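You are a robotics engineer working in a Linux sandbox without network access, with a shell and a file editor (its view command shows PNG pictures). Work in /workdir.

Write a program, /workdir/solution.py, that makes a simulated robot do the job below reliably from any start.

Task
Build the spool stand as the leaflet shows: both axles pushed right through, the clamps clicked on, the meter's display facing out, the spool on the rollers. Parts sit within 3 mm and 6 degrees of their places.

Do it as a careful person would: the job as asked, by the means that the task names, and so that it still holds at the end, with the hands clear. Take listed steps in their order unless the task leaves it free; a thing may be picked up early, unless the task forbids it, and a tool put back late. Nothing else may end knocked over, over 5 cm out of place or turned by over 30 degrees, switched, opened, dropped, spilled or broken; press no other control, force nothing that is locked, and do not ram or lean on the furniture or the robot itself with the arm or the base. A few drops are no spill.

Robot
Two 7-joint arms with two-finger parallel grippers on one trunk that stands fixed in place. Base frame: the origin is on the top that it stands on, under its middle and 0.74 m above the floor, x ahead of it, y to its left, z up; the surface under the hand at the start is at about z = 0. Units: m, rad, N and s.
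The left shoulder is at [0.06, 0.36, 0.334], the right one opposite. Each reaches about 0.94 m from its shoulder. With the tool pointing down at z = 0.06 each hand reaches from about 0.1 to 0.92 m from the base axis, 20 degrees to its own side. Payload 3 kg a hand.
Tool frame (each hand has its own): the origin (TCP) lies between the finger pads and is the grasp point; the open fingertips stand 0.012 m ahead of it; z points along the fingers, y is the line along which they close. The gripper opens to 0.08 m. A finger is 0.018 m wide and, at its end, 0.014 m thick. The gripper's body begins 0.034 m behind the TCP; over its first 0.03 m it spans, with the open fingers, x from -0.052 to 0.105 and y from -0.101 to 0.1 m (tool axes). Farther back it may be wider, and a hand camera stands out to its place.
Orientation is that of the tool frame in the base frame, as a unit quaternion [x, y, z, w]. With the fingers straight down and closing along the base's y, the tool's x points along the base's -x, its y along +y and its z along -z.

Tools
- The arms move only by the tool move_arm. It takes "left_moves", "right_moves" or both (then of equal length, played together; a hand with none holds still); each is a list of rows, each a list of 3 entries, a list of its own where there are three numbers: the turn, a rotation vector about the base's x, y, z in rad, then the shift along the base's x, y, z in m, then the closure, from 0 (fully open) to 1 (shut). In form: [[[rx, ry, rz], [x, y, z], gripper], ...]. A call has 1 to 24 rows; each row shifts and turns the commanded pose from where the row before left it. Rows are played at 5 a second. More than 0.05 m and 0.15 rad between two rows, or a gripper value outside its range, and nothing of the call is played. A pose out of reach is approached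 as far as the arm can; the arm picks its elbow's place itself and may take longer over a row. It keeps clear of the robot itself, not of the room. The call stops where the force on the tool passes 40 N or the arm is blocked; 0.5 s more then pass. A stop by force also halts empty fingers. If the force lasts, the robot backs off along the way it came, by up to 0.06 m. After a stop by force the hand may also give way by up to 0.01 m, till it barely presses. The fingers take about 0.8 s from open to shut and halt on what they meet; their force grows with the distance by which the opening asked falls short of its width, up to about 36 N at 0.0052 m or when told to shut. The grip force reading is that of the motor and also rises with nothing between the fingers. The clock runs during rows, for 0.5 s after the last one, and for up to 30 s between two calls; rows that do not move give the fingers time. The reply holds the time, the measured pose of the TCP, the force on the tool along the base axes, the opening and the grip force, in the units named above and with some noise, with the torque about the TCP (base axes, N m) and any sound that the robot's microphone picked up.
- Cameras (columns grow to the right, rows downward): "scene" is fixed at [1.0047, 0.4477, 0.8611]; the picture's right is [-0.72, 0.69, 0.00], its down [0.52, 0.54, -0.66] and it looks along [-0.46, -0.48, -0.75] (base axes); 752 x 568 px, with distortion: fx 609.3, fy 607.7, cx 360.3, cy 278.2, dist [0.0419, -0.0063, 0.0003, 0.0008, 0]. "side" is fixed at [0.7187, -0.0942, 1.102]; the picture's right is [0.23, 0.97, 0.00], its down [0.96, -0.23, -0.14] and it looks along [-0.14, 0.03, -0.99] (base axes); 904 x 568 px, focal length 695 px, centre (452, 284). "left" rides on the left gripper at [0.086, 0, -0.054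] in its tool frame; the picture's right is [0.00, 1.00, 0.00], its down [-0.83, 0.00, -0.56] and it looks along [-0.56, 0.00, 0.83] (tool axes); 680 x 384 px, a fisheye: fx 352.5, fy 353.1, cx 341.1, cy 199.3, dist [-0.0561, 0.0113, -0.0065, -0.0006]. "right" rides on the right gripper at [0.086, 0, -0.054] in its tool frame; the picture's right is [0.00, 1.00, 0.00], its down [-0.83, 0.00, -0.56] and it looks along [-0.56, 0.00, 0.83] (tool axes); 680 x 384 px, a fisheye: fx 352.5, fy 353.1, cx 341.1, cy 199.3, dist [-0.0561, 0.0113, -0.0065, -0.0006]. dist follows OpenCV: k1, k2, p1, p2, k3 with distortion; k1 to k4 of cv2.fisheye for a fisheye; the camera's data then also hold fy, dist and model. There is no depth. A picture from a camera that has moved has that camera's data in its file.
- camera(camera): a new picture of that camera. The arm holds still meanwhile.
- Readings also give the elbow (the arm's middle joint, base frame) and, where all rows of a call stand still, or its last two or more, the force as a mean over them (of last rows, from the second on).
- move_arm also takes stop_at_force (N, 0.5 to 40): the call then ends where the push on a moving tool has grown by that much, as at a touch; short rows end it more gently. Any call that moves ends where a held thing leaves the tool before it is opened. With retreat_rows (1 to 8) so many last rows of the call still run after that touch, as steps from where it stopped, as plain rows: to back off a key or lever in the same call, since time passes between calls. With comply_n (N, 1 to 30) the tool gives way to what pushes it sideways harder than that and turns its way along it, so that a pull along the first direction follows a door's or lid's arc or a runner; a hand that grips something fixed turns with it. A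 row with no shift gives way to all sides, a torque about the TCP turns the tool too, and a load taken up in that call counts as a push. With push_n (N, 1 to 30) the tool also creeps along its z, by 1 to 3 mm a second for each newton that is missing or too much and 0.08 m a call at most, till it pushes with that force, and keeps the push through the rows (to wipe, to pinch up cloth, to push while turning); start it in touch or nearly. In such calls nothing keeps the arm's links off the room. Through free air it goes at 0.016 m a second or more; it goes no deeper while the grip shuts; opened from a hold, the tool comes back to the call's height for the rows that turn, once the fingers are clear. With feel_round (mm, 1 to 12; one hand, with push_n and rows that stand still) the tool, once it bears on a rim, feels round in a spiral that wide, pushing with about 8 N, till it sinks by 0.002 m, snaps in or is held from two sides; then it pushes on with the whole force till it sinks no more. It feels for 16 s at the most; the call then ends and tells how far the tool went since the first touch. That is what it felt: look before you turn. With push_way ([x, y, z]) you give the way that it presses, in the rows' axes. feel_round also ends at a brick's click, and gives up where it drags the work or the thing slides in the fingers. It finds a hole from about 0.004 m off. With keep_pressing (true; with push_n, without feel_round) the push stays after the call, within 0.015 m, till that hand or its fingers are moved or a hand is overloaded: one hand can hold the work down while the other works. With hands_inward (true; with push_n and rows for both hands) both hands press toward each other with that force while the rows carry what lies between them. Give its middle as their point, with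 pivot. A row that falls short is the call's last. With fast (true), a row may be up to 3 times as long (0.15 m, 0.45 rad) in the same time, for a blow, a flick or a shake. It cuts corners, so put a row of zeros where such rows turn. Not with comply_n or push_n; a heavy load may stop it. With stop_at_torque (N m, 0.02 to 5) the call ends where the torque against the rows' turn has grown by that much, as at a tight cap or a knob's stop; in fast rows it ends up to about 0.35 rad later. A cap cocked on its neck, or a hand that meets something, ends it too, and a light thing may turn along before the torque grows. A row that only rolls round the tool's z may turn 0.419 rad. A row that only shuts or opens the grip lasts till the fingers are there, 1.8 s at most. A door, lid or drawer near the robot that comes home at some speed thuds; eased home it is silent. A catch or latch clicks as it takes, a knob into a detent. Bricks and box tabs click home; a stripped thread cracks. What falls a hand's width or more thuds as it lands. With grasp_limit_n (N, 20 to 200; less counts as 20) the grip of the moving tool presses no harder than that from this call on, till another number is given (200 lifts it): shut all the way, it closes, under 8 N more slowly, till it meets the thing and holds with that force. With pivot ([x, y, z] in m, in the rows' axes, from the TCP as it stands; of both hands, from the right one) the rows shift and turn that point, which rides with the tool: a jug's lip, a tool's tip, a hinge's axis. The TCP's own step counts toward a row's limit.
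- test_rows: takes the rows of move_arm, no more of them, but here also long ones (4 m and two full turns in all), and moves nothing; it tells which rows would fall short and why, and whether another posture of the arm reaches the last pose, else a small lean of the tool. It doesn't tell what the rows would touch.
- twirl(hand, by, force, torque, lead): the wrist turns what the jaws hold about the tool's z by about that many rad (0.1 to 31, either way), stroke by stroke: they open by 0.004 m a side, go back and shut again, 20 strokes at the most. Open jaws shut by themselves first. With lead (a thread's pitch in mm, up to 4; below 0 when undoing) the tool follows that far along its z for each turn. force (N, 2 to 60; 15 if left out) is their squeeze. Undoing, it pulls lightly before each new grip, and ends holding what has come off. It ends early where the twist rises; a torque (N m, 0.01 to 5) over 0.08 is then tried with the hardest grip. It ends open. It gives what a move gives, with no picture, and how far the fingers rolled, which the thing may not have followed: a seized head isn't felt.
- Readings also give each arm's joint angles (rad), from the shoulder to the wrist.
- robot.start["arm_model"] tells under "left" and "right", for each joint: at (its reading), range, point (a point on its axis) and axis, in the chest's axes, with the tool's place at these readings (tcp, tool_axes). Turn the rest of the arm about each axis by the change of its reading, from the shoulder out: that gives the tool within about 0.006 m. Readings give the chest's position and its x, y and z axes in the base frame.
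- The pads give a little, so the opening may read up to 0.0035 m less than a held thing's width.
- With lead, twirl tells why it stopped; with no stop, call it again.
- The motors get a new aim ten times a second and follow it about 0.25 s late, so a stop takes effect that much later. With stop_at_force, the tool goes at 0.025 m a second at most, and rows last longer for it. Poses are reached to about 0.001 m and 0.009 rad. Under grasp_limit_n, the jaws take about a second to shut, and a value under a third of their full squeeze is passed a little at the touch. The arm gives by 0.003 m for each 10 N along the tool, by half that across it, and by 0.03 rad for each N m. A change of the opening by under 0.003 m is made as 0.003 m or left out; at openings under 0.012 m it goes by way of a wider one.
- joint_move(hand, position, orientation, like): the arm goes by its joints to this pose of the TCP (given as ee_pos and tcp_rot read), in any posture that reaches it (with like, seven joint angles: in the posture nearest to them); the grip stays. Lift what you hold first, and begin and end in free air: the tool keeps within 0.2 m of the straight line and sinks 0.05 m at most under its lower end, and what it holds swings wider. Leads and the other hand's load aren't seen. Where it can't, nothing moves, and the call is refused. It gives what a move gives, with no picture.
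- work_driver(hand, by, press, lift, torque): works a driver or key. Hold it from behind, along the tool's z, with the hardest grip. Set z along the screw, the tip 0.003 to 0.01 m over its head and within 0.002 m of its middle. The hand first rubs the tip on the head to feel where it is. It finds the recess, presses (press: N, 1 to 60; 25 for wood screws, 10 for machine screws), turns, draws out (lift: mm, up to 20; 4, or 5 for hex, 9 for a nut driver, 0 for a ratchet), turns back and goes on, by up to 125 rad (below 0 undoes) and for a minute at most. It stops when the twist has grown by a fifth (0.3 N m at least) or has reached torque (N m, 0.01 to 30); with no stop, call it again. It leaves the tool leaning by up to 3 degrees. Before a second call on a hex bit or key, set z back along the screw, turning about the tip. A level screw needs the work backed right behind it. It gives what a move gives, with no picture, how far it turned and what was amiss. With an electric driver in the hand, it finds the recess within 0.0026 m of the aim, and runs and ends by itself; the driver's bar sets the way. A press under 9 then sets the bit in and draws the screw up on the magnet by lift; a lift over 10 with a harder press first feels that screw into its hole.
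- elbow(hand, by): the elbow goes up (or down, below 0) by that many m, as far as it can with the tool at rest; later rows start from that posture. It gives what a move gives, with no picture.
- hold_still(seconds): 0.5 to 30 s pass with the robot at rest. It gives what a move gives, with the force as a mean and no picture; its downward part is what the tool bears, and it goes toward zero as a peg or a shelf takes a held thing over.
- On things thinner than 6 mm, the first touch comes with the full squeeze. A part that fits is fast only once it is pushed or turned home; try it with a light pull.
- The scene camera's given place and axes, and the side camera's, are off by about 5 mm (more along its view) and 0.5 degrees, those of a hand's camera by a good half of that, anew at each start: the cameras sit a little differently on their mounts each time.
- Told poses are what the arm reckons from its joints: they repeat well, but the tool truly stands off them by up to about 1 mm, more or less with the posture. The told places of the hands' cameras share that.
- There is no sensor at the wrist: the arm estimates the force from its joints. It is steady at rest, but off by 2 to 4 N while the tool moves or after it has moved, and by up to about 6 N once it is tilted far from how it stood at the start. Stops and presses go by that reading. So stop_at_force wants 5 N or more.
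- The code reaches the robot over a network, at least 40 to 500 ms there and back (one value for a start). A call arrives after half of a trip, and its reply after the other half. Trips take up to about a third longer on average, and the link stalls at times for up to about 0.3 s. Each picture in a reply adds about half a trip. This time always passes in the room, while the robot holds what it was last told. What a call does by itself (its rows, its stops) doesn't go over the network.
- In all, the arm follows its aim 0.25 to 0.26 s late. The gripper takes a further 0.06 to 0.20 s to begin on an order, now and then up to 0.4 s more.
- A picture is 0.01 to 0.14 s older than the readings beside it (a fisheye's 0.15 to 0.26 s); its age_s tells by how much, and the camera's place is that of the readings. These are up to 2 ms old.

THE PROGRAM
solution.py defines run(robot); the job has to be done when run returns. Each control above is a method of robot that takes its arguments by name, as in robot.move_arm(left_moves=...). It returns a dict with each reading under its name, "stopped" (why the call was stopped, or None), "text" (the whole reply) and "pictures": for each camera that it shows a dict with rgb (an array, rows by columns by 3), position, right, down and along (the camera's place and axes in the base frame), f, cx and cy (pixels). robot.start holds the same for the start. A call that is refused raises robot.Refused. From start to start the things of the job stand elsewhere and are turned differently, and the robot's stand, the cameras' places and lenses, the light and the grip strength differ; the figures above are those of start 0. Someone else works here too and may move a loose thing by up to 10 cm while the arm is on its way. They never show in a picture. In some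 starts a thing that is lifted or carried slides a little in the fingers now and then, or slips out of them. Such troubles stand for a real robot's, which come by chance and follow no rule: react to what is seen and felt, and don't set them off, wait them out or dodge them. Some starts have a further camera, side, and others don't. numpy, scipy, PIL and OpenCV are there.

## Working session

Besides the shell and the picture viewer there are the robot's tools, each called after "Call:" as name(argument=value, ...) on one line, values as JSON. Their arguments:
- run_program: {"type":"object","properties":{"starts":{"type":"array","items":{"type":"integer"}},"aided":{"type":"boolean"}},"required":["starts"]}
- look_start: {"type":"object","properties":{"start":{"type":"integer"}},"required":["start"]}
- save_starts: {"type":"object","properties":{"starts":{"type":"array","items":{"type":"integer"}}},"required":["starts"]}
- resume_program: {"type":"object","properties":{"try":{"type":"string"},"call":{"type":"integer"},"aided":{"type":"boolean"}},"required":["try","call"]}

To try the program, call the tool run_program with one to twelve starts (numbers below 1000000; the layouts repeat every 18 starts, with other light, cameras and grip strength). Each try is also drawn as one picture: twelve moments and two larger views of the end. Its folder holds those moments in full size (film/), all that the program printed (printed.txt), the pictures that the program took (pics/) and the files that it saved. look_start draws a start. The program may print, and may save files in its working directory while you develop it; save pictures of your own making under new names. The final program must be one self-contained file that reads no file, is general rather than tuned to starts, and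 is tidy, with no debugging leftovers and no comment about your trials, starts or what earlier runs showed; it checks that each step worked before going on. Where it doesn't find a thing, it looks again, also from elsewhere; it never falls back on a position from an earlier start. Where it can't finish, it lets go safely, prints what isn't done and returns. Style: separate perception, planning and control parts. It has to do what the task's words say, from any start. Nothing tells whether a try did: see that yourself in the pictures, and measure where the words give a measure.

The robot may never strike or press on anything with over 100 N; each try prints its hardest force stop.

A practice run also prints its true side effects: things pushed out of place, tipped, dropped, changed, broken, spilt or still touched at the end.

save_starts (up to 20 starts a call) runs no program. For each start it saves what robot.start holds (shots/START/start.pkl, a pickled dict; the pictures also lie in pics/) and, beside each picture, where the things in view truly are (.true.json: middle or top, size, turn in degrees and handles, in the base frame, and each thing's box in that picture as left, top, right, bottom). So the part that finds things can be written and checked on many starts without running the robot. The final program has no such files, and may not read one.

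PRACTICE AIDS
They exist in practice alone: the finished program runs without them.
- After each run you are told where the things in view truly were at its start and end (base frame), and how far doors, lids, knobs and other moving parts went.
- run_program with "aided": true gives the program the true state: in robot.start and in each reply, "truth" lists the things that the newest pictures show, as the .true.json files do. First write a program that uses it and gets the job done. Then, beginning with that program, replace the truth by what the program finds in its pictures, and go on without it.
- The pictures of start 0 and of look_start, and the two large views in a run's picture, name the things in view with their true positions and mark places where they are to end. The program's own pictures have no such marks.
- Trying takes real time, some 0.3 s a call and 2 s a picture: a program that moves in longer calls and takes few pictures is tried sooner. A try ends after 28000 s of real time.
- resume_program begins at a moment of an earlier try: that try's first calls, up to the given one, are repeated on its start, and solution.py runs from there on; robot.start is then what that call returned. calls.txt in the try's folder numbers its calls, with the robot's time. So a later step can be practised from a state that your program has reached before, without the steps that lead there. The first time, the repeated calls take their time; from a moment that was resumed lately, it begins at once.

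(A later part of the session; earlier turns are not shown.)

```bash
cd /workdir && ls && wc -l src/* && ls runs | tail -30
```

```text
__pycache__
dev
pics
runs
shots
solution.py
src
start0
   258 src/10_geometry.py
   218 src/20_kit.py
   130 src/30_camera.py
   225 src/40_search.py
   342 src/50_scene.py
    72 src/60_kinematics.py
   339 src/70_planning.py
   157 src/80_control.py
   390 src/90_job.py
  2131 total
026_start20
026_start23
026_start24
026_start27
026_start29
026_start34
027_start36
027_start43
027_start48
028_start37
028_start38
028_start39
029_start40
029_start41
029_start42
029_start44
029_start45
029_start46
030_start47
030_start49
030_start50
030_start51
030_start52
030_start53
030_start54
030_start55
030_start56
030_start57
030_start58
030_start59
```

```bash
cd /workdir && cat src/90_job*
```

```text
# ---------------------------------------------------------------------------------------------
# The job
# ---------------------------------------------------------------------------------------------

# Where on the board the hands look to see all of the bench.
SURVEY = [(-0.09, 0.05), (0.08, 0.17), (-0.09, 0.29), (0.08, 0.41),
          (0.08, -0.41), (-0.09, -0.29), (0.08, -0.17), (-0.09, -0.05)]
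# By how many mm a part is set off its reckoned way, try after try, after each look; then it is gripped anew.
NUDGES = np.array([[(0, 0), (0, 1.2), (0, -1.2), (1.2, 0), (-1.2, 0)],
                   [(0, 0), (1.3, 1.3), (-1.3, -1.3), (1.3, -1.3), (-1.3, 1.3)]])
# How high over the bench a hand travels: with a load, which may slip, and without one.
LOW, HIGH = 0.028, 0.15
# How many moves a step may take before the job is given up.
PATIENCE = 14


class Job:
    def __init__(self, robot):
        self.robot = robot
        self.arms = [Arm(robot, side) for side in ("left", "right")]
        self.scene = Scene([Picture(data) for data in robot.start["pictures"].values()])
        self.vain_hunts = dict.fromkeys(KINDS, 0)

    def other(self, arm):
        return self.arms[arm is self.arms[0]]

    def go(self, arm, goal, floor=LOW, wait=2):
        """Takes a hand to a pose over whatever is in the way; if it meets something, it backs off to the middle."""
        obstacles = self.scene.obstacles()
        postures, strains = arm.chain.postures(goal[None], obstacles)
        if not np.isfinite(strains[0]):
            raise Trouble(f"the {arm.side} arm can't reach there")
        try:
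            arm.play(plan_route(arm, goal, postures[0], obstacles, floor), wait=wait)
        except Blocked:
            arm.chain.jams.append(postures[0])
            arm.shift(0.05 * unit(carry(self.scene.board, 0.4 * Z) - arm.aim[:3, 3]), step=0.02)
            raise
        if abs(arm.joints[2]) > abs(postures[0, 2]) + 0.3:
            arm.raise_elbow()

    def park(self, arm):
        """Clears a hand away to its own side."""
        if not arm.parked:
            self.go(arm, make_pose((0.48, 0.42 if arm.side == "left" else -0.40, 0.33), DOWN), HIGH, wait=0)
            arm.parked = True

    # Looking

    def look_at(self, target, far, arms=None, **wishes):
        """A picture of a point from above, by an empty hand."""
        arms = [arm for arm in arms or self.arms if not arm.load]
        arm, pose = plan_view(arms, target, far, self.scene.obstacles(), **wishes)
        self.park(self.other(arm))
        self.go(arm, pose, HIGH)
        return arm.look()

    def survey(self):
        """Looks the bench over with both hands, and finds out how their cameras sit."""
        shots = {arm: [(self.robot.start["pictures"][arm.side], tool_at_start(self.robot, arm.side))] for arm in self.arms}
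        for x, y in SURVEY:
            target = carry(self.scene.board, (x, y, 0))
            for arm in self.arms[::1 if y > 0 else -1]:
                try:
                    _, pose = plan_view([arm], target, 0.41, self.scene.obstacles(), lowest=0.28)
                except Trouble:
                    continue
                self.park(self.other(arm))
                arm.opening = WIDEST
                self.go(arm, pose, HIGH)
                shots[arm].append((arm.photograph(), arm.pose))
                break
        pictures = []
        for arm in self.arms:
            arm.mount = find_mount(shots[arm])
            NOTE("mount", None, arm.mount, 0, arm.side)
            pictures += [Picture(data, arm.mount, [Body(fingers_shape(WIDEST), tool)]) for data, tool in shots[arm][1:]]
        self.scene.search_all(pictures)
        return pictures

    def look_round(self, place, far, count):
        """Pictures of a place from different sides."""
        pictures = []
        with contextlib.suppress(Trouble):
            for _ in range(count):
                pictures.append(self.look_at(place, far, unlike=pictures))
        return pictures

    def overviews(self, kind):
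        """Ever more pictures of where such parts were last, and then of the whole bench; each time with how many
        places in them are worth a closer look."""
        for part in [part for part in self.scene.lost if part.kind is kind][:-3:-1]:
            pictures = []
            for sides in np.outer(SIGNS, self.scene.board[:3, 1]), np.outer(SIGNS, self.scene.board[:3, 0]):
                for side in sides:
                    with contextlib.suppress(Trouble):
                        pictures.append(self.look_at(part.middle * (1, 1, 0) + 0.03 * Z, 0.33, sides=[side]))
                yield pictures, 2
        yield self.survey(), 5

    def hunt(self, kind):
        """Looks for a missing part, and takes a close look at whatever might be it."""
        scene, missing, seen = self.scene, self.scene.missing(kind), []
        for pictures, count in self.overviews(kind):
            places = likely_places(kind, scene.views(pictures), scene.board, count + len(seen)) if pictures else []
            places = [place for place in places if all(np.linalg.norm(place - other) > 0.025 for other in seen)]
            for place in places[:count]:
                if scene.missing(kind) == missing:
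                    seen.append(place)
                    scene.search(kind, self.look_round(place, 0.2 + kind.shape.radius, 3), place)
            if scene.missing(kind) < missing:
                return
        self.vain_hunts[kind] += 1

    def find_stand(self, picture):
        """Finds the stand in a picture or, if it has moved out of that, in pictures from elsewhere."""
        scene = self.scene
        if not scene.follow_stand([picture]):
            if not scene.search_stand([picture]):
                scene.search_stand(self.look_round(scene.base.middle, 0.35, 2))
            raise Trouble("the stand is not where it was")

    def see_display(self, meter, picture):
        """Looks at both faces of the meter, as far as they can be seen, until its display shows."""
        orient_meter(meter, picture, self.scene.bodies(meter))
        for facing in (meter.pose[:3, 0], -meter.pose[:3, 0]):
            if not meter.display_seen and abs(facing[2]) < 0.7:
                picture = self.look_at(meter.middle, 0.22, sides=[facing])
                self.scene.confirm(meter, [picture], 3)
                orient_meter(meter, picture, self.scene.bodies(meter))

    def show_display(self, arm):
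        """Holds the meter up before the other hand's camera, to see which way round it is."""
        meter, viewer = arm.load, self.other(arm)
        for side, spin in itertools.product((1, -1), turns(X, 4)):
            view = view_pose(METER.shape.middle, 0.2, spin @ turn(swing(SIGHT, -side * X)))
            meeting = plan_meeting(arm, arm.grasp, viewer, Grasp(view, None), meter.shape, self.scene)
            if meeting is not None and not meter.display_seen:
                self.go(arm, meeting @ arm.grasp.pose)
                self.measure_grasp(arm, arm.look())
                self.come_up(viewer, meeting @ view)
                orient_meter(meter, viewer.look(), arm.bodies(arm.pose)[:1])
                arm.grasp = Grasp(invert(meter.pose) @ arm.pose, arm.grasp.grip)
                self.draw_away(viewer)
        if not meter.display_seen:
            raise Trouble("the meter's display is not to be seen")

    # Handling

    def plan_pick(self, part, step):
        """The reach to pick a part up with: to seat it at once or, failing that, to get it into another grasp."""
        picks, seats = pick_reaches(self.arms, part, self.scene), seat_reaches(self.arms, part, step, self.scene)
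        return (plan_direct(picks, seats) or len(part.rests) < 3 and plan_by_board(picks, seats, part, self.scene)
                or (plan_handover(picks, seats, part.shape, self.scene) or [easiest(picks)])[0])

    def look_over(self, part, step):
        """A picture of a part from the side on which a jaw will touch it, if that can be told."""
        far, picture = 0.22 + part.shape.radius, None
        if reach := self.plan_pick(part, step):
            with contextlib.suppress(Trouble):
                picture = self.look_at(part.middle, far, [reach.arm], sides=np.outer(SIGNS, reach.tool[:3, 1]), lowest=HIGH)
        picture = picture or self.look_at(part.middle, far, lowest=HIGH)
        self.scene.confirm(part, [picture], 4)
        part.pose = squared(part.kind, part.pose, self.scene.board)
        return picture

    def fetch(self, step):
        """Picks up the nearest part for a step, or else whatever lies in the way of that."""
        scene = self.scene
        if scene.missing(step.kind) and self.vain_hunts[step.kind] < (1 if scene.loose(step.kind) else 3):
            self.hunt(step.kind)
        if not scene.loose(step.kind):
            raise Trouble(f"no {step.kind.name} is to be seen")
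        part = min(scene.loose(step.kind), key=lambda part: distance(part.pose, scene.seat(step)))
        if not self.pick_up(part, step):
            other = in_the_way(self.arms, part, scene)
            if not (other and self.pick_up(other, self.open_steps(other.kind)[0])):
                raise Trouble(f"there is no way to take hold of the {part.kind.name}")

    def pick_up(self, part, step):
        """Picks a part up, unless it turns out to sit in one of its places; tells whether there was a way."""
        scene, overview = self.scene, self.look_over(part, step)
        if part.kind is METER:
            self.see_display(part, overview)
        for other in self.open_steps(part.kind):
            if scene.in_place(part, other) and self.is_fast(other):
                scene.put(part, other)
                return True
        reach = self.plan_pick(part, step)
        if not reach:
            return False
        arm, planned = reach.arm, part.pose
        self.park(self.other(arm))
        arm.opening = reach.opening
        self.go(arm, backed(reach.tool, 0.045), HIGH if arm.parked else LOW)
        scene.confirm(part, [overview, arm.look()], 2.5)
        if distance(planned, part.pose) > 8 * MM:
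            raise Trouble(f"the {part.kind.name} has moved")
        way_out = scene.way_out(part)
        arm.take(part, reach.grasp, reach.site.twist)
        arm.shift(way_out, step=0.008)
        return True

    def set_down(self, arm, seats=None):
        """Lowers the load on to the board and lets it go, if there is a place for it; tells whether there was."""
        reach = plan_rest(arm, arm.load, arm.grasp, self.scene, seats)
        if reach:
            self.go(arm, moved(reach.tool, 0.03 * Z))
            arm.shift(-0.018 * Z, step=0.01)
            arm.shift(-0.015 * Z, step=1.5 * MM, touch=6)
            arm.load.rests += (arm.load.middle,)
            arm.let_go(reach.opening)
        return bool(reach)

    def lay_aside(self, arm):
        if not self.set_down(arm):
            raise Trouble("there is no place to put it down")

    def regrip(self, arm, step):
        """Gets the load out of a grasp that does not serve: by way of the board, or of the other hand."""
        seats = seat_reaches(self.arms, arm.load, step, self.scene)
        if not (len(arm.load.rests) < 3 and self.set_down(arm, seats) or self.hand_over(arm, seats)):
            self.lay_aside(arm)

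    def come_up(self, arm, goal):
        """Brings a hand to the other one, along its fingers."""
        self.go(arm, backed(goal, 0.075), HIGH, wait=0)
        arm.play([goal], step=0.02, wait=2)

    def draw_away(self, arm):
        arm.shift(-0.075 * arm.aim[:3, 2], step=0.03)
        self.park(arm)

    def hand_over(self, giver, seats):
        """Passes a part to the other hand, if that one can take it in a way to seat it; tells whether it could."""
        part, taker = giver.load, self.other(giver)
        plan = plan_handover([Reach(giver, giver.grasp, giver.pose, 0.0, None)], seats, part.shape, self.scene)
        if not plan:
            return False
        _, reach, meeting = plan
        self.go(giver, meeting @ giver.grasp.pose)
        if self.measure_grasp(giver, giver.look()) > 2.5 * MM:
            raise Trouble(f"the {part.kind.name} has slid in the hand")
        taker.opening = opening_for(reach.grasp.grip.width, 6)
        self.come_up(taker, backed(part.pose @ reach.grasp.pose, 0.045))
        try:
            part.pose, found = fit_edges(part, [taker.look()], giver.bodies(giver.pose)[:1], (2, 2, 2, 1, 1, 1))
            NOTE("hand", part, part.pose, found, 0)
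            taker.take(part, reach.grasp)
        except Trouble:
            self.draw_away(taker)
            raise
        giver.load = None
        giver.let_go(opening_for(giver.grasp.grip.width, 6))
        self.draw_away(giver)
        return True

    def measure_grasp(self, arm, picture):
        """Finds a hand's load in its own picture; gives how far that is from where it was thought to be."""
        part, before = arm.load, arm.load.corners
        self.scene.fit_load(part, picture, arm.pose)
        arm.grasp = Grasp(invert(part.pose) @ arm.pose, arm.grasp.grip)
        return np.linalg.norm(part.corners - before, axis=1).max()

    def take_bearings(self, arm):
        """Finds the stand and the hand's load in one picture."""
        picture = arm.look()
        self.find_stand(picture)
        self.measure_grasp(arm, picture)

    def line_up(self, arm, step):
        """Holds a part over its place; gives the reach that seats it, or None if the hand's grasp has none."""
        for count in range(5):
            reach = plan_seat(arm, step, self.scene)
            view = reach and moved(reach.tool, step.rise * Z)
            if not reach or count and distance(view, arm.pose) < 8 * MM and angle(view, arm.pose) < 5 * DEG:
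                return reach
            self.go(arm, view)
            self.take_bearings(arm)
        raise Trouble("the part does not stay put in the hand")

    def insert(self, arm, step, reach):
        """Takes a part into its place; if it does not go in, it is drawn out again."""
        part, axes = arm.load, self.scene.base.pose[:3, :3]
        way = axes @ step.way
        entry = moved(reach.tool, -way * (step.depth - step.drop + 2) * MM)
        over = moved(entry, (arm.aim - entry)[2, 3] * Z)
        arm.play([over, moved(entry, -way * 3 * MM)], step=0.02, wait=1)
        for nudge in NUDGES[arm.misses] @ (axes[:, 0], np.cross(way, axes[:, 0])) * MM:
            arm.settle(moved(entry, nudge), way, 0.6 * MM)
            outside = arm.aim
            arrived = arm.push(reach.tool, way, step)
            if arrived and self.followed(arm, step):
                if step.clicks:
                    arm.press()
                if self.is_fast(step):
                    return self.release(arm, step, reach.opening)
            arm.play([outside], step=0.008, wait=1)
            if arrived:
                break
        arm.misses += 1
        arm.play([over], step=0.02)
        raise Trouble(f"the {part.kind.name} did not go in")

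    def followed(self, arm, step):
        """Whether a part has gone into its place with the hand, and has not been pushed back between the pads."""
        picture = arm.look()
        self.scene.follow_stand([picture])
        self.scene.fit_load(arm.load, picture, arm.pose)
        return self.scene.in_place(arm.load, step, step.drop + step.slack)

    def is_fast(self, step):
        """Whether a step's click has been heard, if it needs one."""
        return not step.clicks or sum(arm.snaps for arm in self.arms) > sum(part.step.clicks for part in self.scene.seated)

    def release(self, arm, step, opening):
        """Lets a part go in its place, and sees that it sits there."""
        part = arm.load
        arm.let_go(opening)
        picture = arm.look()
        self.find_stand(picture)
        if not self.scene.fit_seated(part, step, picture):
            raise Trouble(f"the {part.kind.name} does not sit in its place")
        self.scene.put(part, step)

    def advance(self, step):
        """Makes the next move that a step needs, from how things stand."""
        arm = next((arm for arm in self.arms if arm.load), None)
        if arm:
            self.park(self.other(arm))
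        if not self.scene.base:
            self.hunt(BASE)
        elif not arm:
            self.fetch(step)
        elif arm.load.kind is not step.kind:
            self.lay_aside(arm)
        elif step.kind is METER and not arm.load.display_seen:
            self.show_display(arm)
        elif arm.misses < len(NUDGES) and (reach := self.line_up(arm, step)):
            self.insert(arm, step, reach)
        else:
            self.regrip(arm, step)

    def done(self, step):
        return any(part.step is step for part in self.scene.parts)

    def open_steps(self, kind):
        return [step for step in STEPS if step.kind is kind and not self.done(step)]

    def carry_out(self, step):
        for _ in range(PATIENCE):
            try:
                self.advance(step)
            except Trouble as trouble:
                print(f"{step.kind.name}: {trouble}")
                NOTE("trouble", None, None, 0, str(trouble))
                if isinstance(trouble, Slip):
                    self.scene.forget(trouble.part)
            if self.done(step):
                return
        raise Trouble(f"the {step.kind.name} could not be put in")

    def build(self):
        self.survey()
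        for kind in filter(self.scene.missing, KINDS):
            self.hunt(kind)
        for step in STEPS:
            while not self.done(step):
                self.carry_out(step)

    def stand_back(self):
        """Puts down what is held, and takes the hands away."""
        for arm in sorted(self.arms, key=lambda arm: bool(arm.load)):
            for _ in range(3):
                with contextlib.suppress(Trouble):
                    if arm.load:
                        self.set_down(arm)
                    self.park(arm)


def run(robot):
    job = Job(robot)
    try:
        job.build()
    except Trouble as trouble:
        print(f"Stopped: {trouble}. Not done:", ", ".join(step.kind.name for step in STEPS if not job.done(step)))
    finally:
        job.stand_back()
```

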